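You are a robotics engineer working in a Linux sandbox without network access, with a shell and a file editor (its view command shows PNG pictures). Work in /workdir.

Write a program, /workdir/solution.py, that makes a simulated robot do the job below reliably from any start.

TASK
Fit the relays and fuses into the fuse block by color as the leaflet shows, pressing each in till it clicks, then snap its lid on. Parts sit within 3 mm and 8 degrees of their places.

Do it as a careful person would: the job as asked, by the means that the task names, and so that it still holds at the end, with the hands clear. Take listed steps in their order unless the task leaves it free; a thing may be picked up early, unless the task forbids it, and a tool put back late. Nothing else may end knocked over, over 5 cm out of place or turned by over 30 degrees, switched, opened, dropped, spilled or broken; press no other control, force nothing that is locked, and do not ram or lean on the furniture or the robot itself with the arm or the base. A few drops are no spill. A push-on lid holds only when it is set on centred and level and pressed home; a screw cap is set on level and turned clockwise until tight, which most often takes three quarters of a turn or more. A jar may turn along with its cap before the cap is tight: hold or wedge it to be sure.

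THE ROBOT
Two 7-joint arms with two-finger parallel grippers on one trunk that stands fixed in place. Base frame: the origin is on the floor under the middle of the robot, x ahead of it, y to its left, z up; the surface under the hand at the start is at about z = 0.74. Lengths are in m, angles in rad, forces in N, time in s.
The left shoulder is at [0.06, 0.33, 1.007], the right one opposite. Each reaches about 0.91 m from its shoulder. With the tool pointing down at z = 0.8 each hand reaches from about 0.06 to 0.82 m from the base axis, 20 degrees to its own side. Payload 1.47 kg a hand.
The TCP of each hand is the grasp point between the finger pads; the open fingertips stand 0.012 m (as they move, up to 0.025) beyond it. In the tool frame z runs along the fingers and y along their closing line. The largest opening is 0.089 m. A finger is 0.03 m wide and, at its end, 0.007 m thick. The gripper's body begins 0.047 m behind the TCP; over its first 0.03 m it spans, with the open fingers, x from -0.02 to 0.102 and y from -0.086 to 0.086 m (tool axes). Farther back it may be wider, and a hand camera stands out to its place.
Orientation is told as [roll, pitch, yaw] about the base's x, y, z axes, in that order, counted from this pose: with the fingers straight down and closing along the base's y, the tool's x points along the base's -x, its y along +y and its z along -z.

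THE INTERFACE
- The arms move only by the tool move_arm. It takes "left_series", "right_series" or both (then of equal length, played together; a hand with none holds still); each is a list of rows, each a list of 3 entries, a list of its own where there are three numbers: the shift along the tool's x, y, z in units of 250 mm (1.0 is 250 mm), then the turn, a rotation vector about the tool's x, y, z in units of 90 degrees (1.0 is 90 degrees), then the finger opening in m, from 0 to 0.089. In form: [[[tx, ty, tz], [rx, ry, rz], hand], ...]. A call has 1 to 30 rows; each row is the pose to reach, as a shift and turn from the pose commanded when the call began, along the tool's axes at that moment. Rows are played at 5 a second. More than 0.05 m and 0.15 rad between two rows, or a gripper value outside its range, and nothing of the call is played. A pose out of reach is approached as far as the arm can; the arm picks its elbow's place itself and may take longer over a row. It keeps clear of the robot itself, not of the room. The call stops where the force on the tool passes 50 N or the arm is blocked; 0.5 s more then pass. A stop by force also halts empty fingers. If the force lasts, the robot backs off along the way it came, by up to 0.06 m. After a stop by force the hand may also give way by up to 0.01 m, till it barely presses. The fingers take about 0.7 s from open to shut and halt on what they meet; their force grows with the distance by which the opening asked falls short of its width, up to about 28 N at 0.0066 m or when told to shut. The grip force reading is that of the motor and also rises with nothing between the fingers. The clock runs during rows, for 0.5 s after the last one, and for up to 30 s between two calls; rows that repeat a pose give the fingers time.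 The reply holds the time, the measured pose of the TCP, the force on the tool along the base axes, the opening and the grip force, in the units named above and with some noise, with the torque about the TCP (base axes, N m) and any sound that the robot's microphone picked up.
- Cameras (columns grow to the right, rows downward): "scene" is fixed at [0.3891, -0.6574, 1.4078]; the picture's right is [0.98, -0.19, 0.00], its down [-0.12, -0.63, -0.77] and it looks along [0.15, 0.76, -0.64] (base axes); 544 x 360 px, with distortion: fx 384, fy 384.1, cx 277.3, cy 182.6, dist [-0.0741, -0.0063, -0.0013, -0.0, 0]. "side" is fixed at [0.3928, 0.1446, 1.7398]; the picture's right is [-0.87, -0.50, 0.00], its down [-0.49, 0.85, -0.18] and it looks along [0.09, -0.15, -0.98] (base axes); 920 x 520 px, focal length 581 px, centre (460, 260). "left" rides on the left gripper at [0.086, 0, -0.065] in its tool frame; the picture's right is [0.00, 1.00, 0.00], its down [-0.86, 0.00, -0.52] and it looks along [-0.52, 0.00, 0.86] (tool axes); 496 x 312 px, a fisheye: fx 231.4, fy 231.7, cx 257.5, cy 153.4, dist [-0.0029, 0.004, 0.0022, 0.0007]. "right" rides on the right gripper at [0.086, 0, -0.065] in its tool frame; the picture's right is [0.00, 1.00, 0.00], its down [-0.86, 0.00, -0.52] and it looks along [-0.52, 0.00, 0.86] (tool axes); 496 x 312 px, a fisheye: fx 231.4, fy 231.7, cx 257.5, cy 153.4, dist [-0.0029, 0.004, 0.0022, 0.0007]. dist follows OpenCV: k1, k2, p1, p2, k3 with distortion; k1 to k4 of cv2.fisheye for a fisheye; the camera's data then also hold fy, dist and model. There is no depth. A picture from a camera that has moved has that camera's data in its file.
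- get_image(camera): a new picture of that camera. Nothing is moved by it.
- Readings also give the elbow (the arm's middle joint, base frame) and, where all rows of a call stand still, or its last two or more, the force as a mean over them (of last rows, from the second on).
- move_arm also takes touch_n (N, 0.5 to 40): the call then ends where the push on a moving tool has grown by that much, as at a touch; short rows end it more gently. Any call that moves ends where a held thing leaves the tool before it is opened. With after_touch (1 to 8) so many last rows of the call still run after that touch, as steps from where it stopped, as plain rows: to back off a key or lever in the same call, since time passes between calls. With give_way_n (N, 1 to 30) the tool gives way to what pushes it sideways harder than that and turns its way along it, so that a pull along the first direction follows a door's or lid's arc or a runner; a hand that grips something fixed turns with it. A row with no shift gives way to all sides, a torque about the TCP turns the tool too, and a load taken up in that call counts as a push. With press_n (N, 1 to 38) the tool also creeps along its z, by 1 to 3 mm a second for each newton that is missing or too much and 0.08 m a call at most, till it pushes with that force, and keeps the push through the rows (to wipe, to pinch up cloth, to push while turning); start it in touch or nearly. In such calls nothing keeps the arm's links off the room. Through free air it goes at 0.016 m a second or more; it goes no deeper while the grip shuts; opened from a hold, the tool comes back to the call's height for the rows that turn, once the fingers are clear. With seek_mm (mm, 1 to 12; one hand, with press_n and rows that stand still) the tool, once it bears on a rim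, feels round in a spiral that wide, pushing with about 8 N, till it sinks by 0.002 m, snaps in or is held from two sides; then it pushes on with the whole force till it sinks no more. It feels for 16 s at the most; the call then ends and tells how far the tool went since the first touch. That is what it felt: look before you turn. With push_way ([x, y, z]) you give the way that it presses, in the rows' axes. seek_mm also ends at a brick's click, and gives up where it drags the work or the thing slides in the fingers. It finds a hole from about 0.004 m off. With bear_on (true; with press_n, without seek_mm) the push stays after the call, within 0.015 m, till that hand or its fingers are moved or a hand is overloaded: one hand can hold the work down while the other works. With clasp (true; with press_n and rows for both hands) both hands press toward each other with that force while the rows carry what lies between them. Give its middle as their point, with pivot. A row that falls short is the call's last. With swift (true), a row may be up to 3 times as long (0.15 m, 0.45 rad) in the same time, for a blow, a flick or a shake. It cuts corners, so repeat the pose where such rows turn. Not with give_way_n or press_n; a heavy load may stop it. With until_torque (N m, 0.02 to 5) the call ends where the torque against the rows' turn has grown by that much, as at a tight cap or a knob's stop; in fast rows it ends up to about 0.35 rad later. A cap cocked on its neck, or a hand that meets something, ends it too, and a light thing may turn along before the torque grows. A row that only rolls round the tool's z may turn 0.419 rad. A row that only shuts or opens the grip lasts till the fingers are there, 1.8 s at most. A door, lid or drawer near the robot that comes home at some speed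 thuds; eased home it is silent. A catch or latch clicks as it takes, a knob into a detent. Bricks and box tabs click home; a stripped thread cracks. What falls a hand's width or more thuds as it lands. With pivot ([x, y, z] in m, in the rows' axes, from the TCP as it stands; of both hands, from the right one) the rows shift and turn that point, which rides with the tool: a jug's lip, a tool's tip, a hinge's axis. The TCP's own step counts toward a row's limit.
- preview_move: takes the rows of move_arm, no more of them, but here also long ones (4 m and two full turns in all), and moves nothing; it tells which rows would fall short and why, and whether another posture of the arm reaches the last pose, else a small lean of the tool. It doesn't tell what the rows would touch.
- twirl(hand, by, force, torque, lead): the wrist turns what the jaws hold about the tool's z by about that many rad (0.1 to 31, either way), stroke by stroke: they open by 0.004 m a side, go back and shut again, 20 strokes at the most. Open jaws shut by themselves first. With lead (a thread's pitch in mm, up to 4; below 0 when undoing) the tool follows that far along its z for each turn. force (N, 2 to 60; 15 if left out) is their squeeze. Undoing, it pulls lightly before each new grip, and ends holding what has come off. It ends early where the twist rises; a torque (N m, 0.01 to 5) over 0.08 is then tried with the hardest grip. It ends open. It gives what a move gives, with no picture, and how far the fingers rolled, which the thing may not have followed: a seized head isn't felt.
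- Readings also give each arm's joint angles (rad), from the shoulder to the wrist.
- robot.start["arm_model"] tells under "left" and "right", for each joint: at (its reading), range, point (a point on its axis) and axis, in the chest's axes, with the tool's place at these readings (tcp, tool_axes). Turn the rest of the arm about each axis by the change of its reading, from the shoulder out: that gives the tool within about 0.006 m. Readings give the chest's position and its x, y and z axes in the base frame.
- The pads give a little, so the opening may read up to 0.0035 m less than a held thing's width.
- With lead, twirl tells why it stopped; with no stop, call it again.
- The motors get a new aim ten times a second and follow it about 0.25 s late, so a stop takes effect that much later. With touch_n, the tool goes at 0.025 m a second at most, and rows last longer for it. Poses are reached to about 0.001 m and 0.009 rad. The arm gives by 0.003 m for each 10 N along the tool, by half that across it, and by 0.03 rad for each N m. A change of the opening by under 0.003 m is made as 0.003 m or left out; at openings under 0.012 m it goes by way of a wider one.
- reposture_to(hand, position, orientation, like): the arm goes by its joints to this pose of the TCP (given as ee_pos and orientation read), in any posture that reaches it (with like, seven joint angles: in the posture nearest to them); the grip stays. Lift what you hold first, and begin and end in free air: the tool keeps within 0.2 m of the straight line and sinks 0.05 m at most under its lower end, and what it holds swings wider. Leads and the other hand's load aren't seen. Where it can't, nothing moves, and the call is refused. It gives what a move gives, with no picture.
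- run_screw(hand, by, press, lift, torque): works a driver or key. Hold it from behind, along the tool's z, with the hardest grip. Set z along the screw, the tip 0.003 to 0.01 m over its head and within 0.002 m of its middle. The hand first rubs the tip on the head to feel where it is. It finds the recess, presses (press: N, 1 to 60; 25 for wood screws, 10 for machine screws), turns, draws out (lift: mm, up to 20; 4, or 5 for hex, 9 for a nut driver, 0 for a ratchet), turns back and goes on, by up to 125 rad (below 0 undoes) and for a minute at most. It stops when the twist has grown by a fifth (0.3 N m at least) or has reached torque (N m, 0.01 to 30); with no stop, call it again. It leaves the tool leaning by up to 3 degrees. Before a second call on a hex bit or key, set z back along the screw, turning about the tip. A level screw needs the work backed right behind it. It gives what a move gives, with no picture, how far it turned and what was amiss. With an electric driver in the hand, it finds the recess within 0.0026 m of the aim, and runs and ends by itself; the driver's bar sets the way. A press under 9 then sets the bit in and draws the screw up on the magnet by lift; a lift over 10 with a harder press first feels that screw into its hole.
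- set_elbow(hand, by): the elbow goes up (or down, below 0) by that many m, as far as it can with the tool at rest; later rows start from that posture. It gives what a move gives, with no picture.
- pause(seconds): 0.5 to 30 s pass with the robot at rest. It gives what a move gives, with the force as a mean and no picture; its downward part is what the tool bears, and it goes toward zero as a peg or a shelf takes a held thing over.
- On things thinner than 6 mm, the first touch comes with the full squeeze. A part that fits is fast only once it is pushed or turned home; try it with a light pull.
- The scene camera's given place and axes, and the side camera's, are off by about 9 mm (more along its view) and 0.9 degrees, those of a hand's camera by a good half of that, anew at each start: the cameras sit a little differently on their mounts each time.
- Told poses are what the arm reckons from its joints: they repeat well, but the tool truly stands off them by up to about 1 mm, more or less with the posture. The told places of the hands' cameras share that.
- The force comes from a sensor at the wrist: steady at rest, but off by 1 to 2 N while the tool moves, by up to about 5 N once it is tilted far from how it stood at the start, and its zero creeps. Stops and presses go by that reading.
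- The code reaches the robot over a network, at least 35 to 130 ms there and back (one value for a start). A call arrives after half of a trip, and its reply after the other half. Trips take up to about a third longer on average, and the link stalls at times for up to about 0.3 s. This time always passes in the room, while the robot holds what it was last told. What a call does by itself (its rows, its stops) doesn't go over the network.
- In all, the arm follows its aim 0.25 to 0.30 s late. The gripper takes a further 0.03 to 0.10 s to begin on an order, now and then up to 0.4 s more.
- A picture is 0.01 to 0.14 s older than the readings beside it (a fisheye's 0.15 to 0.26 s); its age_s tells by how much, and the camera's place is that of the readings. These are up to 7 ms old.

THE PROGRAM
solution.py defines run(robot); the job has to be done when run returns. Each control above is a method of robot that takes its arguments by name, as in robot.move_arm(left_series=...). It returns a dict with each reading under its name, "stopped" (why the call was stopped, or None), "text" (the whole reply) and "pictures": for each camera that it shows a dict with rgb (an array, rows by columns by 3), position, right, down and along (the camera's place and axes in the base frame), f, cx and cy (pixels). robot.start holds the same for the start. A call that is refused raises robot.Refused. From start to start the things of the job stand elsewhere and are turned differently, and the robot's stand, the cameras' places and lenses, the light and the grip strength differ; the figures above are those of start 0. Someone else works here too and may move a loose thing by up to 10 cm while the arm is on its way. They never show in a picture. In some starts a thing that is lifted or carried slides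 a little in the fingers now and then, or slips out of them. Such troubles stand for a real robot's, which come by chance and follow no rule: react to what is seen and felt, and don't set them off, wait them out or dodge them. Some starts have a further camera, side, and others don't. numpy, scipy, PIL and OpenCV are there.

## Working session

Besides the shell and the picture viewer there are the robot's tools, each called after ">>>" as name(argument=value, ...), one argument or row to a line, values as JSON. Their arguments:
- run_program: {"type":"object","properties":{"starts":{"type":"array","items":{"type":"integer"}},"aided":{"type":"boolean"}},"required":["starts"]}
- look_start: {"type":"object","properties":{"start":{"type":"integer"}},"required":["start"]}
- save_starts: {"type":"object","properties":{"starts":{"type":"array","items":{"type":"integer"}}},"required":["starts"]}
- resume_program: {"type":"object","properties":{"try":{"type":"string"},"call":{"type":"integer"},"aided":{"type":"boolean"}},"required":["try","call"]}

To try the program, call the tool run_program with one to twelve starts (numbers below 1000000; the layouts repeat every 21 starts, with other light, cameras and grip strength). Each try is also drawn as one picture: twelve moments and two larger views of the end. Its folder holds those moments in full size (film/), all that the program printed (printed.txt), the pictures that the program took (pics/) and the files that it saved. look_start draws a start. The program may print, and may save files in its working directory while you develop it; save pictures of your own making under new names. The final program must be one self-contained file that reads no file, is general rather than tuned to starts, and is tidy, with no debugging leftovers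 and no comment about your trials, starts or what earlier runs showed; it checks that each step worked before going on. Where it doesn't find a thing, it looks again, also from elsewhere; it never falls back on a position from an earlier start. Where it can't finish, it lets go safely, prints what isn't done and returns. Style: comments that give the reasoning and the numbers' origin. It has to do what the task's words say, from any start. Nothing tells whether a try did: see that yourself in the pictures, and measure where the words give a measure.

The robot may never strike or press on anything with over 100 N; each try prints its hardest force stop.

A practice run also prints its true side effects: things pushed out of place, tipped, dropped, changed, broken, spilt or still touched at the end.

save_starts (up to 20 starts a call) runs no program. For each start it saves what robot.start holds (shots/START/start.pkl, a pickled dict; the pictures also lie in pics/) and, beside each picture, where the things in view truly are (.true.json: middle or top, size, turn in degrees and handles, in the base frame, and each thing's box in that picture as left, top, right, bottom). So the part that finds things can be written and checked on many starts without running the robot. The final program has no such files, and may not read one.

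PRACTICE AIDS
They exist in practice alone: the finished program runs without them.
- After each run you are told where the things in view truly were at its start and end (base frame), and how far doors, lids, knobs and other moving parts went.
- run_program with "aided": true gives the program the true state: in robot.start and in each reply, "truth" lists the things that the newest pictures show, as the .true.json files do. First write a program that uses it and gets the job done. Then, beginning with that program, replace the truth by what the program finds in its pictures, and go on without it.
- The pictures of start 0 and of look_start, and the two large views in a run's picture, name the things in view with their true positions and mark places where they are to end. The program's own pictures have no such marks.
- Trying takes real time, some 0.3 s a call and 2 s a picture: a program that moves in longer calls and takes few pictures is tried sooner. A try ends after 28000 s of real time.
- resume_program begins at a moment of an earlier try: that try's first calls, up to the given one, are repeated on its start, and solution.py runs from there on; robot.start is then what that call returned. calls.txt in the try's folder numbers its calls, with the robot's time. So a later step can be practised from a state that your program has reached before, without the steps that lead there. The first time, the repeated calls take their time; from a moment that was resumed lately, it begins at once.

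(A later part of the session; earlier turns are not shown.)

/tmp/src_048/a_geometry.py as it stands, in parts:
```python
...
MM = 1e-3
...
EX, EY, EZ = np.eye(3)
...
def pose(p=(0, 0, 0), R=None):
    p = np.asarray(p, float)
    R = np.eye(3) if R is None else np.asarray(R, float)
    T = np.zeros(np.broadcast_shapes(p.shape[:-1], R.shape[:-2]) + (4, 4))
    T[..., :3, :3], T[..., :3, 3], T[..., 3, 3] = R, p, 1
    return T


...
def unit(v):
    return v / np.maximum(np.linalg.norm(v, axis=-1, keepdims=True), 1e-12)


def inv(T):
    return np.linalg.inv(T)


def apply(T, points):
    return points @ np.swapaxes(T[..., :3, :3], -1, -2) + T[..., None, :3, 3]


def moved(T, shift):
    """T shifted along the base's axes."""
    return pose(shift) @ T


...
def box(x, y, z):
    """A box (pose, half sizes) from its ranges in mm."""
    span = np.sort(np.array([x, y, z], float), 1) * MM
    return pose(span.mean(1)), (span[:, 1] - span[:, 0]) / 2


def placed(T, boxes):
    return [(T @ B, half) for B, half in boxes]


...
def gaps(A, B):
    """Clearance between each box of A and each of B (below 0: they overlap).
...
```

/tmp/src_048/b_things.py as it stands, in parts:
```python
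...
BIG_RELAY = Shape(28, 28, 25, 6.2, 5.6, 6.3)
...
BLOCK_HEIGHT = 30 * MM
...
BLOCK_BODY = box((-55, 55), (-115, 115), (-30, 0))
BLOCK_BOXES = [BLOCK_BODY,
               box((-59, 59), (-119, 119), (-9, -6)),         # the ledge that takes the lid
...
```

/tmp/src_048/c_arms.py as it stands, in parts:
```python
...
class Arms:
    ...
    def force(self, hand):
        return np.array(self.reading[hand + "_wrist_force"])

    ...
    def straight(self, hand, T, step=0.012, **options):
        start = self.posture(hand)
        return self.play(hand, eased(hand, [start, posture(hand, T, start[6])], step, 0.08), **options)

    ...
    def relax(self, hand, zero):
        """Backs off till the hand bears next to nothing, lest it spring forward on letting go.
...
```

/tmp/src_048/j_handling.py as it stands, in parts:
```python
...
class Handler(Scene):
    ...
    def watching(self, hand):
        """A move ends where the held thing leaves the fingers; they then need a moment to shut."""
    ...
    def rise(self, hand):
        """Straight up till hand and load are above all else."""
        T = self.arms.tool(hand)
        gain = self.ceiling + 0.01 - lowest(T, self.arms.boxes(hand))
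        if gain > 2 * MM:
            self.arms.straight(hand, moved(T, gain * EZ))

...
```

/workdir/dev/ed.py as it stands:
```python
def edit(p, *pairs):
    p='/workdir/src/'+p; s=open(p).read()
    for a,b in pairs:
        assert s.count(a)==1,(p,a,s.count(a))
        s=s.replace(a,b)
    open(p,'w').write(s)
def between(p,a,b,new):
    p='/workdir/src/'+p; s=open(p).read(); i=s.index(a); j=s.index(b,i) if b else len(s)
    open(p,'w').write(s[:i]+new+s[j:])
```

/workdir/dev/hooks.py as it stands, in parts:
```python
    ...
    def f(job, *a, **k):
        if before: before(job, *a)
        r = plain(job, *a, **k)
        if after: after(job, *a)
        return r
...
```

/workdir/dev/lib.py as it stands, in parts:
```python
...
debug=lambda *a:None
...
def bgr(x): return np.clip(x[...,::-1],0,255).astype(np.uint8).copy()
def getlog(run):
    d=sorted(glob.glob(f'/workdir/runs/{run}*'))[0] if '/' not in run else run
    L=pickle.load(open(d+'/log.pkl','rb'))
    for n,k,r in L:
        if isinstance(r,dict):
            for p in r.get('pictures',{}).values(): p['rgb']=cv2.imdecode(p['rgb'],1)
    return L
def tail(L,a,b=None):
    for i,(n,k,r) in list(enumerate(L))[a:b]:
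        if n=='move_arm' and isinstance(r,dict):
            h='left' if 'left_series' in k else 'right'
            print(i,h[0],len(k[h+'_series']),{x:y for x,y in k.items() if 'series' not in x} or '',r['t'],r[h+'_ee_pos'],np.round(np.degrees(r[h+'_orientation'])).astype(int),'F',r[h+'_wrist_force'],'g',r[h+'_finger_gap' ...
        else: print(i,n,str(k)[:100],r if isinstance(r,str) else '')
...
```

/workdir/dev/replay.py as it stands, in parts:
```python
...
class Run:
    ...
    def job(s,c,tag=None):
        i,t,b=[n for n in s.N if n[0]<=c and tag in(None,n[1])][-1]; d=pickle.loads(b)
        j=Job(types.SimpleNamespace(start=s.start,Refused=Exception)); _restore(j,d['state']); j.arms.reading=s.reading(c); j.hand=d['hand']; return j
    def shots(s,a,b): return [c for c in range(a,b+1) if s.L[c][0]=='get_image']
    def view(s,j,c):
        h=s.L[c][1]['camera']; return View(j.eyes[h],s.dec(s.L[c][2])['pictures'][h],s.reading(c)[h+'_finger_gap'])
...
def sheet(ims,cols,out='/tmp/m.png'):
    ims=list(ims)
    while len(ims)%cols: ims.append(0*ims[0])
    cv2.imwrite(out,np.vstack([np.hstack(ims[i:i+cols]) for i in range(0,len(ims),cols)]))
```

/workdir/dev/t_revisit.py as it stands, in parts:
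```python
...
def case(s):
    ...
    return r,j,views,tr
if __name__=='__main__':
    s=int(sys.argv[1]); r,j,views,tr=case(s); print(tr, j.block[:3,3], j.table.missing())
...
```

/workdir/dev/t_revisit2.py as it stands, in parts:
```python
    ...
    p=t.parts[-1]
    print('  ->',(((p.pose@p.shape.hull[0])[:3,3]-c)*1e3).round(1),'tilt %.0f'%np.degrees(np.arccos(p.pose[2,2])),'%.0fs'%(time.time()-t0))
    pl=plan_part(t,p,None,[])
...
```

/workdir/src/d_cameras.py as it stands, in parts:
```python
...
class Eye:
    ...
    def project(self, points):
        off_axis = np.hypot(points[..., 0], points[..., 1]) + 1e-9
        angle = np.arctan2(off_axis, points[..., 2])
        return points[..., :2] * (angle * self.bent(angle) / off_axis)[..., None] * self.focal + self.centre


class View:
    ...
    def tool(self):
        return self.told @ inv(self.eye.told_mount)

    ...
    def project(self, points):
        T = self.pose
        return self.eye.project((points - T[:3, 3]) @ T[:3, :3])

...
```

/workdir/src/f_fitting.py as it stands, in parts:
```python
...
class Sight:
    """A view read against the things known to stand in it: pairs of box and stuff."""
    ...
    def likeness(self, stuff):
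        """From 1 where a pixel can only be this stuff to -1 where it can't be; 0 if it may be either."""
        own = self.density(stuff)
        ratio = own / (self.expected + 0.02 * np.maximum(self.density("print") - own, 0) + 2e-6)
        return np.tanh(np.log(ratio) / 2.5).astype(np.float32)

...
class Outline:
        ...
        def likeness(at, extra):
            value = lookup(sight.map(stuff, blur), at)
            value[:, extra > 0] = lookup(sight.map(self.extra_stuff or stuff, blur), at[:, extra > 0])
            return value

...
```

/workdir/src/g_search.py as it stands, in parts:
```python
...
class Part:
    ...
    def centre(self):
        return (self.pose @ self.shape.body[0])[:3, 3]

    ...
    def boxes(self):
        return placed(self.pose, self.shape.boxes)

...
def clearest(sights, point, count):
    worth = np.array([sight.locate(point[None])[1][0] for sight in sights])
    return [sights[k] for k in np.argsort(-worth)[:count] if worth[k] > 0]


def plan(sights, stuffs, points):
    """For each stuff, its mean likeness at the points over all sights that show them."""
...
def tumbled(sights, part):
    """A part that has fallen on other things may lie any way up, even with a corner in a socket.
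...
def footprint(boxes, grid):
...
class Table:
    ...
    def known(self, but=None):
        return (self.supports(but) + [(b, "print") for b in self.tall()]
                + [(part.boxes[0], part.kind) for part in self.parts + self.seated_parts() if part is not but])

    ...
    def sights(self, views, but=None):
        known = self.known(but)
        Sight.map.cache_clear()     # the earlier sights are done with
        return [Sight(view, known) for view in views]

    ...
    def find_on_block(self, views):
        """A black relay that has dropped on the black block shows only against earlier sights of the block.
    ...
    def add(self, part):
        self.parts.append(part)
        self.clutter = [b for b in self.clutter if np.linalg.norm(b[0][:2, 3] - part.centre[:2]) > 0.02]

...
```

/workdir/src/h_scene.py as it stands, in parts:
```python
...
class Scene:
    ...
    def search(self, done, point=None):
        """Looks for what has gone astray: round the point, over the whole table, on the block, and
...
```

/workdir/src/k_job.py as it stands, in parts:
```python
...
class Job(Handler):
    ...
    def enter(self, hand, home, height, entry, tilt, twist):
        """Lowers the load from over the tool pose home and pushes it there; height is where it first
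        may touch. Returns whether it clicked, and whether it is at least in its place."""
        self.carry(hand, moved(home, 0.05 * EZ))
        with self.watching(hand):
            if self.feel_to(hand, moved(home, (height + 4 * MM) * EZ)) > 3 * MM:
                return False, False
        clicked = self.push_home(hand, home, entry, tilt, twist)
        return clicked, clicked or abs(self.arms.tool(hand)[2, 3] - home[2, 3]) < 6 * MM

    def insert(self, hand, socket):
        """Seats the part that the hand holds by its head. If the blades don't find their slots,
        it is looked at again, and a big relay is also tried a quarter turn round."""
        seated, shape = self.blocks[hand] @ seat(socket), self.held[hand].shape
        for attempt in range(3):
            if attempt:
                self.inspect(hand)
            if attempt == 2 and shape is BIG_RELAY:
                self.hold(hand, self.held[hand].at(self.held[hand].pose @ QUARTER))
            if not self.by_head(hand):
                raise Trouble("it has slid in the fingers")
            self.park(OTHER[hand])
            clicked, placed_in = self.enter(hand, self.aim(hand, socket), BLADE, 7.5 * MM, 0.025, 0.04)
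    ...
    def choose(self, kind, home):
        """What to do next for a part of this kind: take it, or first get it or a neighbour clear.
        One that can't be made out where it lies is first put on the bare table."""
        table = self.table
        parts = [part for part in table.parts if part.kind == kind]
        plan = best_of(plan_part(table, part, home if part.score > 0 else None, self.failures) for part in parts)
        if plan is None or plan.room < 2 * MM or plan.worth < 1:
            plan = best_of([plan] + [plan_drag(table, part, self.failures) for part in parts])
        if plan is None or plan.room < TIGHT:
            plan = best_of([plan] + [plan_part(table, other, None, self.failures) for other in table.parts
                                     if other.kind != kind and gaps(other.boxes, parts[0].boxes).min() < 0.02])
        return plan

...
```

```bash
cd /workdir && for s in 1003 1009; do echo == $s; sed -n '/DROPPED/,$p' runs/050_start$s/debug.txt | grep -v 'press \|~truth\|confirm [a-km-z]' | cut -c1-200 | head -50; done
```

```text
== 1003
 208 DROPPED [([0.701, -0.125, 0.764], 0), ([0.594, 0.157, 0.787], 76)]
 208 black: dropped
 208 TROUBLE black dropped 
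 218    confirm lid 0.60 [-0.   0.3]
 290    on block 0.37 [0.59  0.145 0.79 ]
 290    tumbled 0.40 [0.588 0.158 0.787] [-0.98  0.    0.21]
 290 black fit right room 7.0 worth 8.1 t 483.9
 302    take right fit short 0.3 [-0.5 -0.4 -0.2]
 303    gap 28.0 of 28.0 [-0.6 -0.2  0.4]
 316    measure right 0.12 [ 0.3 -0.  -0.7] 0.7 deg
 329    measure right 0.13 [ 0.3  0.  -0.2] 0.1 deg
 335 black: it does not go into its socket
 335 TROUBLE black it does not go into its socket 
 341    down -2.4 [-0.1  0.2  0.4]
 345    refit black [('0.72', [-3.0, 13.0, -4.0], [0.0, 1.0, 0.0]), ('0.72', [-3.0, 13.0, -4.0], [0.0, 1.0, 0.0])]
 345 black pass right room 7.0 worth 8.0 t 594.0
 354    take right pass short 0.2 [-0.2 -0.6 -0.3]
 355    gap 28.0 of 28.0 [-0.2 -0.8 -0.2]
 362    measure right 0.22 [-0.6 -0.   0. ] 0.6 deg
 364    taker short 0.3 at 39.0 [-0.2  0.1 -0.1]
 365    gap 28.0 of 28.0 [-0.9  0.6  0. ] [ 0.  -1.  -0.8]
 371    measure left 0.30 [ 0.3 -0.   1.2] 0.1 deg
 384    measure left 0.29 [-0.5  0.   0.6] 0.9 deg
 396    measure left 0.29 [-0.1 -0.  -0.5] 0.4 deg
 402 black: it does not go into its socket
 402 TROUBLE black it does not go into its socket 
 407    down -0.5 [0.1 0.2 0.6]
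 411    refit black [('0.52', [0.0, 15.0, -4.0], [0.0, 1.0, 0.0]), ('0.52', [0.0, 15.0, -4.0], [0.0, 1.0, 0.0])]
 411 black pass right room 7.0 worth 8.0 t 710.3
 422    take right pass short 1.0 [-0.1 -0.9 -0.6]
 424    gap 28.0 of 28.0 [ 0.  -0.9 -0.5]
 432    measure right 0.23 [ 0.1  0.  -0.1] 90.0 deg
 437    taker short 1.1 at 39.5 [-0.3 -0.1 -0.3]
 438    gap 28.0 of 28.0 [-0.2  0.4 -0.1] [-0.1 -0.7 -1.2]
 444    measure left 0.26 [-0.2 -0.   0.2] 0.2 deg
 452 black: it slipped out of the left hand
 452 TROUBLE black it slipped out of the left hand 
 461    found black 0.48 [0.423 0.024 0.754] False [0. 1. 0.]
 461 black pass right room 7.0 worth 8.1 t 795.3
 467    refit black [('0.55', [0.0, 0.0, 0.0], [-1.0, 0.0, 0.0]), ('0.52', [0.0, 0.0, 0.0], [0.0, 1.0, 0.0])]
 467 black pass right room 7.0 worth 8.1 t 811.8
 479    take right pass short 0.8 [-0.6 -0.7 -0.8]
 481    gap 28.0 of 28.0 [-0.4 -0.8 -0.8]
 489    measure right 0.30 [-0.6  0.   0.1] 0.3 deg
 494    taker short 0.7 at 36.5 [-0.4  0.2 -0.4]
 495    gap 28.0 of 28.0 [-1.6 -0.8  0.1] [ 1.2  0.2 -1.3]
 501    measure left 0.23 [ 0.3 -0.   0.1] 1.0 deg
 513    measure left 0.22 [-0.7  0.   1.2] 2.3 deg
 525    measure left 0.24 [ 0.6  0.  -0.4] 0.1 deg
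 531 black: it does not go into its socket
== 1009
 191 DROPPED [([0.612, -0.275, 0.754], 90), ([0.558, 0.116, 0.787], 84)]
 191 black: dropped
 191 TROUBLE black dropped 
 273    on block 0.38 [0.565 0.104 0.79 ]
 273    tumbled 0.40 [0.564 0.116 0.787] [0.24 0.96 0.1 ]
 273 black pass right room 7.0 worth 8.0 t 439.7
 285    take right pass short 0.4 [ 0.1 -0.3 -0.6]
 286    gap 28.1 of 28.0 [ 0.  -0.1 -0.3]
 294    measure right 0.20 [-0.7  0.  -0.5] 0.0 deg
 299    taker short 0.4 at 38.5 [ 0.3 -0.5  1. ]
 300    gap 28.1 of 28.0 [0.4 0.7 1.2] [ 1.  -0.2 -0.6]
 306    measure left 0.25 [ 0.1 -0.  -0.3] 1.7 deg
 319    measure left 0.28 [-0.1  0.  -0.1] 1.4 deg
 331    measure left 0.29 [0.1 0.  0.2] 0.8 deg
 337 black: it does not go into its socket
 337 TROUBLE black it does not go into its socket 
 342    down 0.8 [-0.3 -0.2  0.2]
 346    refit black [('0.50', [-0.0, 13.0, -5.0], [0.0, 1.0, 0.0]), ('0.50', [-0.0, 13.0, -5.0], [0.0, 1.0, 0.0])]
 346 black pass right room 7.0 worth 8.1 t 571.0
 357    take right pass short 0.5 [-0.1  0.1 -0.5]
 358    gap 28.1 of 28.0 [-0.2 -0.7  2.2]
 367    measure right 0.22 [-1.3 -0.   1.5] 90.0 deg
 372    taker short 1.0 at 37.0 [0.7 0.3 1.4]
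 373    gap 28.5 of 28.0 [0.7 0.9 1.7] [ 1.1 -0.3 -0.9]
 379    measure left 0.22 [-0.2 -0.   0.5] 0.1 deg
 392    measure left 0.21 [ 0.4 -0.  -0.2] 1.0 deg
 404    measure left 0.20 [-0.1  0.   0.4] 0.3 deg
 410 black: it does not go into its socket
 410 TROUBLE black it does not go into its socket 
 415    down -1.7 [-0.2 -0.1  0.6]
 419    refit black [('0.84', [-14.0, 0.0, -4.0], [0.0, 1.0, 0.0]), ('0.77', [-14.0, 0.0, -4.0], [0.0, 1.0, 0.0])]
 419 black pass right room 7.0 worth 8.1 t 694.5
 429 black: the black one is not where it was
 429 TROUBLE black the black one is not where it was 
 439    found black 0.72 [0.437 0.065 0.754] False [0. 1. 0.]
 439 black pass left room 7.0 worth 8.1 t 732.4
 449    take left pass short 0.6 [0.3 0.8 0.7]
 450    gap 28.1 of 28.0 [0.6 0.4 0.9]
 458    measure left 0.21 [ 1.4  0.  -0.5] 1.9 deg
 463    taker short 0.9 at 39.5 [ 1.5  0.6 -0.5]
 464    gap 28.5 of 28.0 [ 1.5  1.4 -0.3] [ 0.2 -0.6  0.8]
 470    measure right 0.33 [-0.5  0.  -1.3] 1.6 deg
 483    measure right 0.18 [ 0.1 -0.  -0.7] 0.5 deg
 496    measure right 0.20 [-0.5  0.   0.4] 0.4 deg
 503 black: it does not go into its socket
 503 TROUBLE black it does not go into its socket 
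 509    down 0.1 [0.3 0.  0.5]
 513    refit black [('0.60', [0.0, -10.0, -4.0], [0.0, 1.0, 0.0]), ('0.60', [0.0, -10.0, -4.0], [0.0, 1.0, 0.0])]
 513 black pass left room 7.0 worth 8.1 t 854.8
 524    take left pass short 0.7 [0.  0.5 0.6]
```

```bash
cd /workdir && for s in 1004; do echo == $s; sed -n '/DROPPED/,$p' runs/050_start$s/debug.txt | grep -v 'press \|confirm [a-km-z]' | cut -c1-300 | head -24; done;  for s in 1007 1005; do echo == $s; sed -n '/DROPPED/,$p' runs/050_start$s/debug.txt | grep -v 'press \|~truth\|confirm [c-km-z]' | cut -c1-200 | head -30; done
```

```text
== 1004
 275 DROPPED [([0.619, -0.001, 0.754], 90), ([0.565, 0.062, 0.777], 1)]
 275 black: dropped
 275 TROUBLE black dropped 
 284    found black 0.68 [ 0.619 -0.007  0.754] False [0. 1. 0.]
 284 black move right room -1.0 worth -4.4 t 455.2
 290    refit black [('0.79', [-0.0, 2.0, 1.0], [-0.03, 0.98, -0.2]), ('0.79', [-0.0, 2.0, 1.0], [-0.03, 0.98, -0.19])]
 290 black move right room -1.3 worth -4.7 t 468.2
 301    take right move short 0.4 [ 3.4  1.5 -1.6]
 302    gap 38.9 of 37.0 [ 2.7  0.4 -0.1]
 305 black: the right hand was stopped on its way: stopped in row 3 (right hand): the force on the tool passed its limit at 60 N (the readings are from after the stop); the commanded pose is now the measured one
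 305 TROUBLE black the right hand was stopped on its way: stopped in row 3 (right hand): the force on the tool passed its limit at 60 N (the readings are from after the stop); the commanded pose is now the measured one 
 311    down 3.5 [ 0.1 -0.1  0.4]
 315    refit black [('0.90', [0.0, -3.0, -4.0], [0.0, 1.0, 0.0])]
 315 black pass right room 7.0 worth 8.1 t 510.5
 322    take right pass short 0.3 [ 0.1  1.6 -0.1]
 323    gap 28.1 of 28.0 [0.1 1.4 0. ]
 331       ~truth before err(tool) [-0.2  0.4 -0.2] tilt 47 vs 47 yaw 105.0
 331    measure right 0.24 [0.2 0.  0.3] 1.5 deg
 331       ~truth after  err(tool) [-0.   0.4 -0.1] tilt 46 vs 47 yaw 105.0
 336    taker short 1.1 at 40.5 [ 0.2 -0.5 -0.2]
 337    gap 28.1 of 28.0 [ 0.2 -0.1 -0.4] [-0.2 -0.1 -0.6]
 343       ~truth before err(tool) [-0.2 -0.5 -0.7] tilt 45 vs 47 yaw 105.0
 343    measure left 0.24 [-0.2 -0.   0.3] 0.3 deg
 343       ~truth after  err(tool) [-0.5 -0.5 -0.5] tilt 45 vs 47 yaw 105.0
== 1007
 248 DROPPED [([0.541, -0.082, 0.788], 90), ([0.565, 0.062, 0.777], 0)]
 248 black: dropped
 248 TROUBLE black dropped 
 303    confirm blue 1.32 1.30 [-0.1 -0.1]
 303    confirm brown 0.92 1.15 [-0.1  0.3]
 328    on block 0.44 [ 0.556 -0.082  0.79 ]
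 328    tumbled 0.25 [ 0.559 -0.08   0.776] [ 0.63 -0.66 -0.42]
 335    refit black [('0.05', [-9.0, -7.0, 8.0], [0.0, 1.0, 0.0]), ('0.04', [-11.0, -7.0, 8.0], [0.0, 1.0, 0.0])]
 335    confirm black -1.00 0.04 [ 0.1 -0.2]
 335 black: the fingers can't get at it
 335 TROUBLE black the fingers can't get at it 
 341    refit black [('0.46', [-20.0, -7.0, 11.0], [0.3, 0.95, -0.09]), ('0.26', [-20.0, -8.0, 8.0], [0.0, 1.0, 0.0])]
 341 black: the fingers can't get at it
 341 TROUBLE black the fingers can't get at it 
 341 black pass right room 6.5 worth 7.6 t 577.6
 344    confirm black 0.46 0.32 [0.1 0.2]
 351    take right pass short 0.4 [-0.1 -0.5  0. ]
 352    gap 28.1 of 28.0 [-0.2 -0.5 -0.3]
 360    measure right 0.23 [-1.4  0.   4.4] 2.8 deg
 362    taker short 0.4 at 36.5 [ 1.1  0.2 -1.4]
 363    gap 28.9 of 28.0 [ 1.7  0.  -1.6] [-0.5 -0.2 -0.2]
 369    measure left 0.21 [ 0.3 -0.   0.7] 0.2 deg
 382    heard: snap
 392 RESULT True True 662.4
== 1005
 169 DROPPED [([0.599, -0.075, 0.754], 90), ([0.61, 0.102, 0.776], 89)]
 169 black: dropped
 169 TROUBLE black dropped 
 179    confirm lid 0.69 [ 3.7 -0. ]
 179    found brown 1.04 [0.422 0.209 0.744] False [0. 1. 0.]
 223    confirm blue 1.21 1.49 [-0.   0.3]
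 223    confirm black 0.85 0.86 [-0.3  0.4]
 223    confirm brown 1.04 1.11 [-0.6  0.1]
 256    on block 0.64 [0.596 0.107 0.789]
 256    tumbled 0.61 [0.61  0.108 0.776] [-0.61 -0.79 -0.01]
 256 black move right room 5.1 worth 4.8 t 437.9
 261    confirm black 0.85 1.09 [ 0.2 -0.4]
 268    take right move short 0.5 [-0.4 -0.5  0.2]
 269    gap 28.1 of 28.0 [-0.5 -0.4  0.2]
 275    down 0.2 [-0.5 -0.1  0.3]
 279    refit black [('1.15', [-0.0, 0.0, -0.0], [0.0, 1.0, 0.0])]
 279 black pass left room 7.0 worth 8.1 t 486.8
 284    confirm black 1.15 1.12 [0.1 0.4]
 291    take left pass short 0.8 [ 0.6 -1.  -0.6]
 293    gap 28.1 of 28.0 [ 0.8 -1.2 -0.8]
 300    measure left 0.26 [ 2.7  0.  -1.9] 2.1 deg
 305    taker short 0.7 at 40.5 [ 0.6  0.5 -0.3]
 306    gap 28.5 of 28.0 [ 0.5 -0.5 -0.3] [ 0.3 -0.5 -0.3]
 312    measure right 0.35 [-0.1  0.  -2.3] 2.3 deg
 327    heard: snap
 338 RESULT False True 585.0
```

```bash
cd /workdir/dev && export OMP_NUM_THREADS=1 OPENBLAS_NUM_THREADS=1; python - <<'E'
from replay import *
L=getlog('050_start1004'); tail(L,298,309)
r=Run('050_start1004'); j=r.job(300); print(j.block[:3,3], j.table.lid)
ims=[]
for c in r.shots(276,316):
    v=r.view(j,c); print(c,[(t['name'],t['centre'],t['yaw'],t['tilt']) for t in r.L[c][2].get('truth',[]) if 'lid' in t['name'] or 'black' in t['name']])
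    u,w=v.project(np.array([[.619,-.004,.754]]))[0]
    ims.append(cv2.getRectSubPix(cv2.resize(bgr(255*(v.rgb/255)**.6),None,fx=2,fy=2),(400,300),(float(2*u),float(2*w))))
sheet(ims,3)
E
cat ../src/c_arms.py | sed -n 60,222p
```

```text
298 r 8 {'touch_n': 4.0} 486.8 [0.6165, -0.0017, 0.7708] [-12  -2 174] F [1.4, 0.4, 0.3] g 0.04 j [0.5 0.8 0.  1.5 0.2 0.8 0.4]  
299 r 2  487.8 [0.6164, -0.0018, 0.77] [-11  -2 173] F [1.4, 1.1, 0.3] g 0.04 j [0.5 0.8 0.  1.5 0.2 0.8 0.4]  
300 r 2  488.7 [0.6164, -0.0021, 0.7704] [-12  -2 173] F [2.9, 1.5, -1.4] g 0.04 j [0.5 0.8 0.  1.5 0.2 0.8 0.4]  
301 r 2  489.7 [0.6164, -0.0021, 0.7705] [-11  -2 173] F [3.4, 1.5, -1.6] g 0.0397 j [0.5 0.8 0.  1.5 0.2 0.8 0.4]  
302 r 2  490.9 [0.6165, -0.0031, 0.7706] [-11  -2 173] F [2.7, 0.4, -0.1] g 0.0389 j [0.5 0.8 0.  1.5 0.2 0.8 0.4]  
303 r 8  493.0 [0.6163, -0.0003, 0.7835] [-13  -1 174] F [3.7, 2.7, -4.1] g 0.0389 j [0.4 0.7 0.  1.6 0.2 0.8 0.4] stopped in row 7 (right hand): the force on the tool passed its limit at 59 N (the readings are from after the stop); the commanded pose is now the measured one ['stops so far: 1, the hardest at 59 N', 'stopped in row 7 (right hand): the force on the tool passed its limit at 59 N (the readings are from after the stop); the commanded pose is now the measured one']
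304 r 3  494.1 [0.6171, -0.0014, 0.783] [-12  -1 174] F [0.1, 0.8, -0.4] g 0.0389 j [0.4 0.7 0.  1.5 0.2 0.8 0.4]  ['stops so far: 1, the hardest at 59 N']
305 r 8  495.3 [0.6142, -0.003, 0.786] [-13   3 175] F [2.4, 1.7, -1.7] g 0.0389 j [0.5 0.7 0.  1.6 0.2 0.7 0.4] stopped in row 3 (right hand): the force on the tool passed its limit at 60 N (the readings are from after the stop); the commanded pose is now the measured one ['stops so far: 2, the hardest at 60 N', 'stopped in row 3 (right hand): the force on the tool passed its limit at 60 N (the readings are from after the stop); the commanded pose is now the measured one']
306 r 7  497.3 [0.6136, -0.0024, 0.8413] [-13   2 175] F [0.0, 1.0, -0.5] g 0.0389 j [0.5 0.6 0.  1.6 0.2 0.8 0.4]  ['stops so far: 2, the hardest at 60 N']
307 r 8  499.5 [0.396, -0.0043, 0.8384] [   0    0 -165] F [-0.3, 1.3, -0.5] g 0.0389 j [ 0.7  0.2  0.1  2.2 -0.   0.7  0.5]  ['stops so far: 2, the hardest at 60 N']
308 r 2  500.5 [0.3959, -0.0043, 0.8385] [   0    0 -165] F [-0.1, 1.5, -0.4] g 0.0389 j [ 0.7  0.2  0.1  2.2 -0.   0.7  0.5]  ['stops so far: 2, the hardest at 60 N']
[ 0.5404 -0.0198  0.7696] [[ 0.9967 -0.0814  0.      0.6946]
 [ 0.0814  0.9967  0.     -0.0132]
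 [ 0.      0.      1.      0.7396]
 [ 0.      0.      0.      1.    ]]
278 [('black relay', [0.619, -0.001, 0.754], -96.0, 90), ('black relay', [0.565, 0.062, 0.777], -90.0, 1), ('fuse block lid', [0.7, -0.012, 0.767], -85.0, 0)]
281 [('black relay', [0.619, -0.001, 0.754], -96.0, 90), ('black relay', [0.565, 0.062, 0.777], -90.0, 1), ('fuse block lid', [0.7, -0.012, 0.767], -85.0, 0)]
284 [('black relay', [0.619, -0.001, 0.754], -96.0, 90), ('black relay', [0.565, 0.062, 0.777], -90.0, 1), ('fuse block lid', [0.7, -0.012, 0.767], -85.0, 0)]
287 [('black relay', [0.619, -0.001, 0.754], -96.0, 90), ('black relay', [0.565, 0.062, 0.777], -90.0, 1), ('fuse block lid', [0.7, -0.012, 0.767], -85.0, 0)]
290 [('black relay', [0.619, -0.001, 0.754], -96.0, 90), ('black relay', [0.565, 0.062, 0.777], -90.0, 1), ('fuse block lid', [0.7, -0.012, 0.767], -85.0, 0)]
293 [('black relay', [0.619, -0.001, 0.754], -96.0, 90), ('black relay', [0.565, 0.062, 0.777], -90.0, 1), ('fuse block lid', [0.7, -0.012, 0.767], -85.0, 0)]
296 [('black relay', [0.619, -0.001, 0.754], -96.0, 90), ('black relay', [0.565, 0.062, 0.777], -90.0, 1), ('fuse block lid', [0.7, -0.012, 0.767], -85.0, 0)]
315 [('black relay', [0.4, -0.006, 0.754], -74.0, 90), ('black relay', [0.565, 0.062, 0.777], -90.0, 1), ('fuse block lid', [0.7, -0.012, 0.767], -85.0, 0)]
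    between = inv(T[:-1]) @ T[1:]
    marks = np.r_[0, np.cumsum(1e-9 + np.maximum(np.linalg.norm(between[:, :3, 3], axis=1) / step,
                                                 Rotation.from_matrix(between[:, :3, :3]).magnitude() / angle))]
    n = int(np.ceil(marks[-1])) + 2
    pace = np.cumsum(np.minimum(np.minimum(np.arange(1, n + 1), np.arange(n, 0, -1)) / 3, 1))
    return from_posture(hand, np.stack([np.interp(pace / pace[-1] * marks[-1], marks, q) for q in dense.T], -1))


class Arms:
    """Moves the hands by poses in the base frame and keeps the newest readings."""

    def __init__(self, robot):
        self.robot, self.reading = robot, robot.start
        self.opening = {hand: min(OPEN, robot.start[hand + "_finger_gap"]) for hand in HANDS}
        self.load = {hand: [] for hand in HANDS}    # boxes of what a hand holds, in its frame
        self.sounds = []

    def call(self, control, **arguments):
        try:
            self.reading = getattr(self.robot, control)(**arguments)
        except self.robot.Refused as refusal:
            raise Trouble(f"{control} was refused: {refusal}") from refusal
        for line in self.reading["text"].splitlines():
            if line.startswith("heard"):
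                self.sounds += re.findall(r"snap|click|pop", line)
                debug("   " + line)

    def clicked(self):
        """Whether a catch has taken since the sounds were cleared, and has not popped open again."""
        return self.sounds[-1:] in (["snap"], ["click"])

    def tool(self, hand):
        R = Rotation.from_euler("xyz", self.reading[hand + "_orientation"]).as_matrix()
        return pose(self.reading[hand + "_ee_pos"], R @ DOWN)

    def gap(self, hand):
        return max(0.0, self.reading[hand + "_finger_gap"])

    def force(self, hand):
        return np.array(self.reading[hand + "_wrist_force"])

    def posture(self, hand):
        return posture(hand, self.tool(hand), self.reading[hand + "_joint angles"][6] + np.radians(170))

    def boxes(self, hand):
        return hand_boxes(self.gap(hand)) + self.load[hand]

    def rows(self, hand, poses):
        """Rows for move_arm; the rotation vectors run on past half a turn without a jump."""
        rows, before = [], np.zeros(3)
        for T in inv(self.tool(hand)) @ np.array(poses):
            w = Rotation.from_matrix(T[:3, :3]).as_rotvec()
            before = min((w, w - 2 * np.pi * unit(w)), key=lambda v: np.linalg.norm(v - before))
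            rows.append([(T[:3, 3] / 0.25).tolist(), (before / (np.pi / 2)).tolist(),
                         float(self.opening[hand])])
        return rows

    def play(self, hand, poses, **options):
        """Goes through the poses, a row each. Returns why it was stopped, or None."""
        for first in range(0, len(poses), 20):
            rows = self.rows(hand, poses[first:first + 20])
            self.call("move_arm", **{hand + "_series": rows}, **options)
            if self.reading["stopped"]:
                return self.reading["stopped"]
        return None

    def rest(self, hand, rows=2):
        """Stands still; the force is then read as a mean."""
        self.play(hand, [self.tool(hand)] * rows)

    def jaws(self, hand, opening):
        self.opening[hand] = float(np.clip(opening, 0, OPEN))
        self.rest(hand)

    def straight(self, hand, T, step=0.012, **options):
        start = self.posture(hand)
        return self.play(hand, eased(hand, [start, posture(hand, T, start[6])], step, 0.08), **options)

    def settle(self, hand, T):
        """Takes up what is left after a move: the arm stops up to a millimetre off."""
        for _ in range(3):
            off, twist = apart(self.tool(hand), T)
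            if off < 0.4 * MM and twist < 0.005:
                return
            if off > 0.015 or twist > 0.1:
                raise Trouble(f"the {hand} hand fell short")
            self.play(hand, [T, T])

    def nudge(self, hand, shift, **options):
        """A shift of the pose that is commanded; under load the hand itself follows only in part."""
        return self.play(hand, [moved(self.tool(hand), shift)] * 3, **options)

    def press(self, hand, force, poses, **options):
        """Goes through the poses while pushing straight down, however the tool leans."""
        return self.play(hand, poses, press_n=force, push_way=(-self.tool(hand)[2, :3]).tolist(), **options)

    def relax(self, hand, zero):
        """Backs off till the hand bears next to nothing, lest it spring forward on letting go.
        The arm gives 0.3 mm per newton along the tool and half that across it."""
        for _ in range(6):
            R, push = self.tool(hand)[:3, :3], self.force(hand) - zero
            if np.linalg.norm(push) < 2.5:
                return
            self.nudge(hand, R @ (np.array([0.15, 0.15, 0.3]) * MM * (push @ R)))

    def route(self, hand, T, obstacles):
        """Poses that lead to T clear of the obstacles and of the other hand, or None.

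        The straight way is tried first, then ever higher ones that draw in towards the shoulder or out.
        """
        obstacles = obstacles + placed(self.tool(OTHER[hand]), self.boxes(OTHER[hand]))
        start, end = self.posture(hand), posture(hand, T)
        for rise, draw in ((0, 0), (0.04, 0), (0.04, 0.05), (0.09, 0.05), (0.09, -0.08), (0.09, 0.12), (0.16, 0.2)):
            points = [start, start.copy(), end.copy(), end]
            for q in points[1:3] if rise else ():
                q[:2] += draw * unit(SHOULDER[hand][:2] - q[:2])
                q[2] = max(start[2], end[2]) + rise
            path = eased(hand, points, 0.04, 0.13)
            check = np.array([self.tool(hand), *eased(hand, points, 0.012, 0.08)])
            room = gaps(placed(check, self.boxes(hand)), obstacles).min(1)
            needed = np.minimum(0.015, np.minimum(room[0], room[-1]) - 1 * MM)
            if (room >= needed).all() and room[-1].min() > 0 and in_reach(hand, path, 0.002).all():
                return path
        return None

    def travel(self, hand, T, obstacles):
        path = self.route(hand, T, obstacles)
        if path is None:
            raise Trouble(f"no clear way for the {hand} hand")
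        stopped = self.play(hand, path)
        if stopped:
            raise Trouble(f"the {hand} hand was stopped on its way: {stopped}")
        if self.swivel(hand) > 0.45:
            self.call("set_elbow", hand=hand, by=0.1)

    def swivel(self, hand):
        """The third joint: 0 with the elbow up. Left to itself it drifts till a joint meets its stop."""
        return abs(self.reading[hand + "_joint angles"][2])

    def park(self, hand, obstacles):
        """High, and out at its own side, where the other arm never needs to be."""
        T = pose([0.38, 0.45 * SIDE[hand], 1.0], pointing(np.pi))
        if apart(self.tool(hand), T)[0] > 0.01:
            if self.route(hand, T, obstacles) is None:
                # Going by the joints, the tool may sink by 0.05 m, so it first gains more than that.
                self.straight(hand, moved(self.tool(hand), 0.09 * EZ), touch_n=8.0)
            else:
                self.travel(hand, T, obstacles)
        if self.swivel(hand) > 0.7 or apart(self.tool(hand), T)[0] > 0.01:
            debug("   reposture", hand, self.reading[hand + "_joint angles"])
            with contextlib.suppress(Trouble):      # refused, the arm still works as it stands
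                self.call("reposture_to", hand=hand, position=T[:3, 3].tolist(), orientation=[0, 0, np.pi],
                          like=[-0.36, -0.5, 0, 2.4, 0, 1.2, 0])

    def go(self, hand, T, obstacles):
        """An arm that has wound itself up is straightened out on the way, unless it carries something."""
        self.travel(hand, T, obstacles)
        if not self.load[hand] and (self.swivel(hand) > 1.3 or apart(self.tool(hand), T)[0] > 0.01):
            self.park(hand, obstacles)
            self.travel(hand, T, obstacles)
        off, twist = apart(self.tool(hand), T)
        if off > 0.01 or twist > 0.08:
            raise Trouble(f"the {hand} hand fell short")
```

View /tmp/m.png

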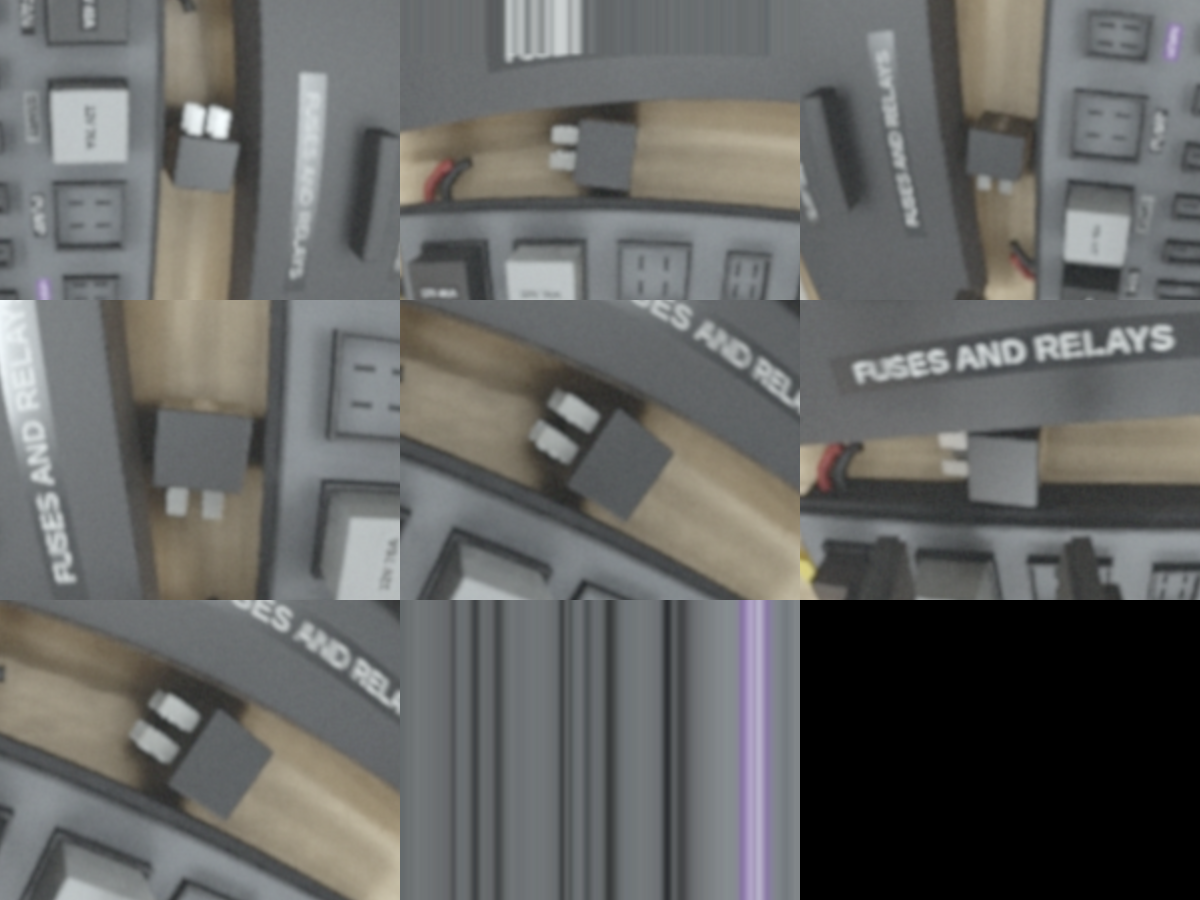

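```bash
cd /workdir && sed -n 1,140p src/a_geometry.py | grep -n "def unit" -A3; cat > dev/t_revisit3.py <<'E'
from t_revisit import *
import lib,re
lib.debug=print
def case2(name):
    r=Run(name); txt=open(r.dir+'/debug.txt').read()
    end=int(re.search(r'(\d+)\s+on block',txt)[1]); j=r.job(end); fk=r.job([n[0] for n in r.N][0]).table.known()
    shots=r.shots(0,end); firsts=[r.view(j,c) for c in shots[:34]]; views=[]
    for c in shots[-8:]:
        v=r.view(j,c); f=min((f for f in firsts if f.eye is v.eye),key=lambda f:np.abs(f.told-v.told).max())
        if np.abs(f.told-v.told).max()<.02: v.earlier=Sight(f,fk); views.append(v)
    tr=[t for t in r.L[shots[-2]][2]['truth'] if 'black' in t['name'] and t['tilt']>5 and t['centre'][2]>.77][0]
    j.table.parts=[p for p in j.table.parts if p.kind!='black']
    return r,j,views,tr
def cases():
    for s in (1007,1003,1009,1005,1001):
        try: yield (s,)+case2(f'050_start{s}')
        except Exception as e: print(s,repr(e))
    for s in (1001,1003,1005,1007):
        r,j,views,tr=case(s); yield s,r,j,views['right'],tr
if __name__=='__main__':
  for s,r,j,views,tr in cases():
    c=np.array(tr['centre']); t=j.table
    print('==',s,len(views),tr['centre'],tr['tilt'])
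    if s==1007 and '050' in r.name:
        ims=[]
        for sg in t.sights(views):
            u,v=sg.view.project(c[None])[0]
            def crop(im): return cv2.resize(cv2.getRectSubPix(np.ascontiguousarray(im),(150,110),(float(u),float(v))),None,fx=1.5,fy=1.5)
            g=lambda x:np.repeat(np.clip(x,0,255).astype(np.uint8)[...,None],3,2)
            ims+=[crop(bgr(255*(sg.view.earlier.view.rgb/255)**.6)),crop(bgr(255*(sg.view.rgb/255)**.6)),crop(g(128+127*sg.likeness('black')))]
        sheet(ims,6)
    t0=time.time(); n=len(t.parts); t.find_on_block(views)
    if len(t.parts)==n: continue
    p=t.parts[-1]
    print('  ->',(((p.pose@p.shape.hull[0])[:3,3]-c)*1e3).round(1),'tilt %.0f'%np.degrees(np.arccos(p.pose[2,2])),'%.0fs'%(time.time()-t0))
E
cat > /tmp/e.py <<'E'
import sys; sys.path.insert(0,'/workdir/dev')
from ed import edit
edit('b_things.py',
('''BLOCK_BOXES = [BLOCK_BODY,''','''UNDER_LEDGE = box((-59, 59), (-119, 119), (-30, -9))
BLOCK_BOXES = [BLOCK_BODY,'''))
edit('j_handling.py',
('''        with self.watching(hand):
            self.rise(hand)
        self.failures.pop()
        self.astray = None
''','''        with self.watching(hand):
            self.draw_out(hand)
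            self.rise(hand)
        self.failures.pop()
        self.astray = None

    def draw_out(self, hand):
        """What lies against the block would catch under its ledge, so it is drawn away and lifted gently."""
        arms, zero, T = self.arms, self.arms.force(hand), inv(self.block) @ self.arms.tool(hand)
        at, half = apply(T, self.held[hand].centre[None])[0, :2], BLOCK_BODY[1][:2]
        away = self.block[:3, :2] @ unit(at - np.clip(at, -half, half))
        if away.any() and gaps(placed(T, arms.boxes(hand)), [UNDER_LEDGE]).min() < 3 * MM:
            for _ in range(3):
                arms.straight(hand, moved(arms.tool(hand), 5 * MM * away), touch_n=10.0)
                if not arms.straight(hand, moved(arms.tool(hand), BLOCK_HEIGHT * EZ), touch_n=10.0):
                    break
                arms.relax(hand, zero)
'''))
edit('k_job.py',
('''        One that can't be made out where it lies is first put on the bare table."""
        table = self.table
        parts = [part for part in table.parts if part.kind == kind]
''','''        One that has dropped on the block goes before its twin, whose socket it may cover. If it
        can't be made out where it lies, it is first put on the bare table."""
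        table, collars = self.table, placed(self.block, BLOCK_BOXES[3:])
        parts = [part for part in table.parts if part.kind == kind]
        parts = [part for part in parts if gaps(part.boxes, collars).min() < 8 * MM] or parts
'''))
E
python /tmp/e.py; export OMP_NUM_THREADS=1 OPENBLAS_NUM_THREADS=1; cd dev; python t_revisit3.py
```

```text
51:def unit(v):
52-    return v / np.maximum(np.linalg.norm(v, axis=-1, keepdims=True), 1e-12)
53-
54-
== 1007 8 [0.541, -0.082, 0.788] 90
   on block 0.44 [ 0.556 -0.082  0.79 ]
   tumbled 0.25 [ 0.559 -0.08   0.776] [-0.63  0.66 -0.42]
  -> [13.3  4.5 -9.5] tilt 115 9s
== 1003 8 [0.594, 0.157, 0.787] 76
   on block 0.37 [0.59  0.145 0.79 ]
   tumbled 0.40 [0.588 0.158 0.787] [-0.98  0.    0.21]
  -> [ 0.3  0.9 -1.5] tilt 78 10s
== 1009 8 [0.558, 0.116, 0.787] 84
   on block 0.38 [0.565 0.104 0.79 ]
   tumbled 0.40 [0.564 0.116 0.787] [-0.24 -0.96  0.1 ]
  -> [ 0. -1. -1.] tilt 84 9s
== 1005 8 [0.61, 0.102, 0.776] 89
   on block 0.65 [0.596 0.107 0.789]
   tumbled 0.65 [0.609 0.108 0.776] [-0.61 -0.79 -0.01]
  -> [-0.5 -0.   0. ] tilt 91 9s
== 1001 8 [0.591, 0.058, 0.79] 90
   on block 0.44 [0.59  0.058 0.79 ]
   tumbled 0.52 [0.586 0.055 0.789] [ 0.    1.   -0.06]
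  -> [ 0.3 -0.5 -0.7] tilt 94 9s
== 1001 8 [0.614, 0.074, 0.786] 57
   on block 0.65 [0.614 0.086 0.79 ]
   tumbled 0.36 [0.617 0.078 0.787] [ 0.79 -0.33  0.52]
  -> [-0.  -0.8 -1.7] tilt 59 9s
== 1003 8 [0.624, 0.164, 0.787] 29
   on block 0.59 [0.618 0.157 0.79 ]
   tumbled 0.36 [0.627 0.163 0.791] [0.19 0.43 0.88]
  -> [ 0.1 -1.2 -1.7] tilt 28 9s
== 1005 8 [0.544, 0.161, 0.789] 108
   on block 0.48 [0.548 0.155 0.79 ]
   tumbled 0.41 [0.538 0.162 0.787] [ 0.94  0.01 -0.33]
  -> [-0.5  0.9  0.5] tilt 109 9s
== 1007 8 [0.544, -0.11, 0.793] 163
   on block 0.54 [ 0.552 -0.101  0.79 ]
   tumbled 0.42 [ 0.546 -0.11   0.786] [ 0.16  0.27 -0.95]
  -> [ 0.   0.3 -0.9] tilt 162 9s
```

View /tmp/m.png

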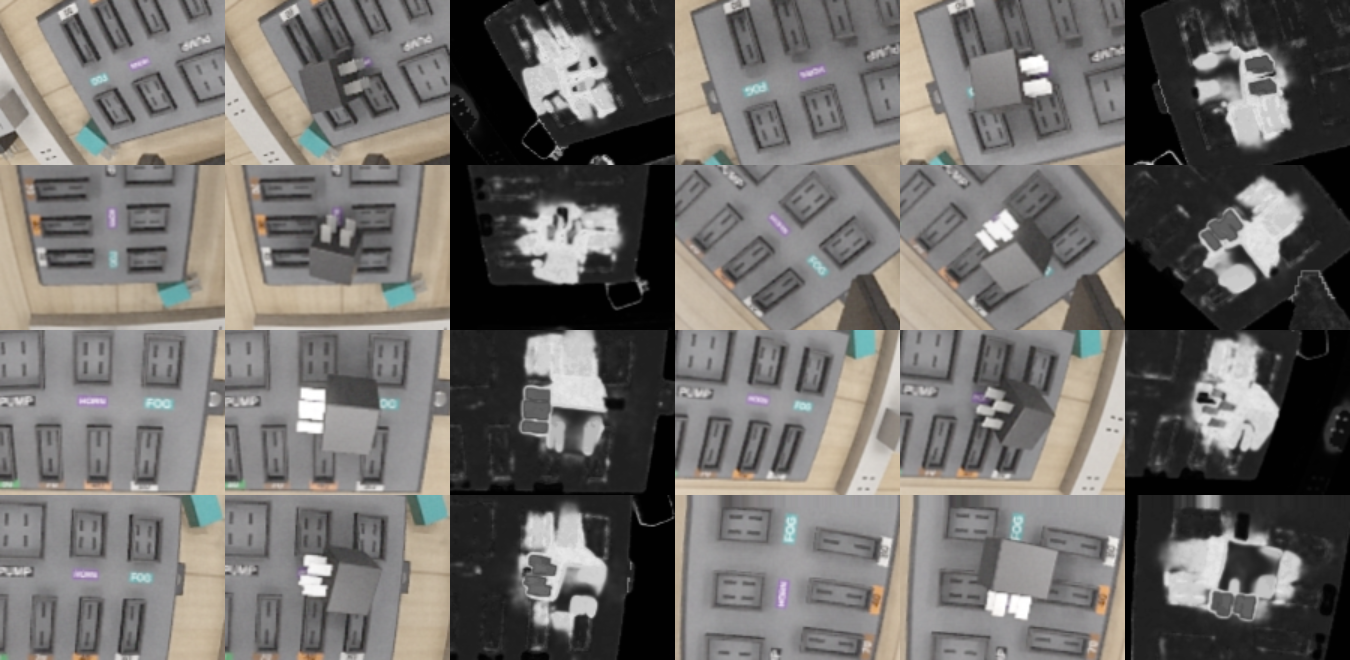

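```bash
cd /workdir && cat > /tmp/e.py <<'E'
import sys; sys.path.insert(0,'/workdir/dev')
from ed import *
between('g_search.py','    def find_on_block','    def credible','''    def find_on_block(self, views):
        """A black relay that has dropped on the black block shows only against earlier sights of the block.

        Its likeness then peaks at 0.35 or more, up to 20 mm aside because of its shadows, and it scores
        from 0.3 up. Other views can neither confirm nor rule it out, which a score of -1 stands for.
        """
        sights, points = self.sights(views), self.grid + (BLOCK_HEIGHT + 0.02) * EZ
        seen = gaussian_filter(plan(sights, ["black"], points)[0], 2)
        seen *= footprint(placed(self.block, [BLOCK_BODY]), self.grid)
        point = points[np.unravel_index(seen.argmax(), seen.shape)]
        debug("   on block %.2f" % seen.max(), point.round(3))
        if seen.max() < 0.2:
            return
        starts = pose(point + 0.013 * np.array([0 * EX, EX, -EX, EY, -EY])) @ inv(BIG_RELAY.body[0])
        part = max((tumbled(clearest(sights, point, 6), Part("black", T)) for T in starts), key=lambda p: p.score)
        debug("   tumbled %.2f" % part.score, part.centre.round(3), part.pose[2, :3].round(2))
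        if part.score > 0.25:
            part.score, part.studied = -1.0, True
            self.add(part)

''')
E
python /tmp/e.py; export OMP_NUM_THREADS=1 OPENBLAS_NUM_THREADS=1; cd dev; python t_revisit3.py
```

```text
== 1007 8 [0.541, -0.082, 0.788] 90
   on block 0.44 [ 0.556 -0.082  0.79 ]
   tumbled 0.64 [ 0.54  -0.088  0.787] [ 0.32  0.95 -0.01]
  -> [-0.5  0.3 -1.1] tilt 90 43s
== 1003 8 [0.594, 0.157, 0.787] 76
   on block 0.37 [0.59  0.145 0.79 ]
   tumbled 0.40 [0.589 0.158 0.787] [-0.98  0.    0.21]
  -> [ 0.4  0.9 -1.6] tilt 78 42s
== 1009 8 [0.558, 0.116, 0.787] 84
   on block 0.38 [0.565 0.104 0.79 ]
   tumbled 0.44 [0.562 0.118 0.785] [ 0.4   0.92 -0.03]
  -> [-1.5  0.3 -1.4] tilt 92 41s
== 1005 8 [0.61, 0.102, 0.776] 89
   on block 0.65 [0.596 0.107 0.789]
   tumbled 0.65 [0.609 0.108 0.776] [-0.61 -0.79 -0.01]
  -> [-0.5 -0.1  0.1] tilt 91 41s
== 1001 8 [0.591, 0.058, 0.79] 90
   on block 0.44 [0.59  0.058 0.79 ]
   tumbled 0.52 [0.586 0.055 0.789] [-0.   -1.   -0.06]
  -> [ 0.3 -0.5 -0.7] tilt 94 40s
== 1001 8 [0.614, 0.074, 0.786] 57
   on block 0.65 [0.614 0.086 0.79 ]
   tumbled 0.36 [0.617 0.078 0.787] [-0.79  0.32  0.52]
  -> [ 0.  -0.8 -1.7] tilt 58 40s
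== 1003 8 [0.624, 0.164, 0.787] 29
   on block 0.59 [0.618 0.157 0.79 ]
   tumbled 0.36 [0.627 0.163 0.791] [0.19 0.44 0.88]
  -> [ 0.1 -1.3 -1.8] tilt 28 37s
== 1005 8 [0.544, 0.161, 0.789] 108
   on block 0.48 [0.548 0.155 0.79 ]
   tumbled 0.42 [0.538 0.162 0.787] [ 0.94  0.01 -0.35]
  -> [-0.4  0.9  0.2] tilt 110 38s
== 1007 8 [0.544, -0.11, 0.793] 163
   on block 0.54 [ 0.552 -0.101  0.79 ]
   tumbled 0.42 [ 0.546 -0.11   0.786] [ 0.16  0.27 -0.95]
  -> [ 0.   0.3 -0.9] tilt 162 37s
```

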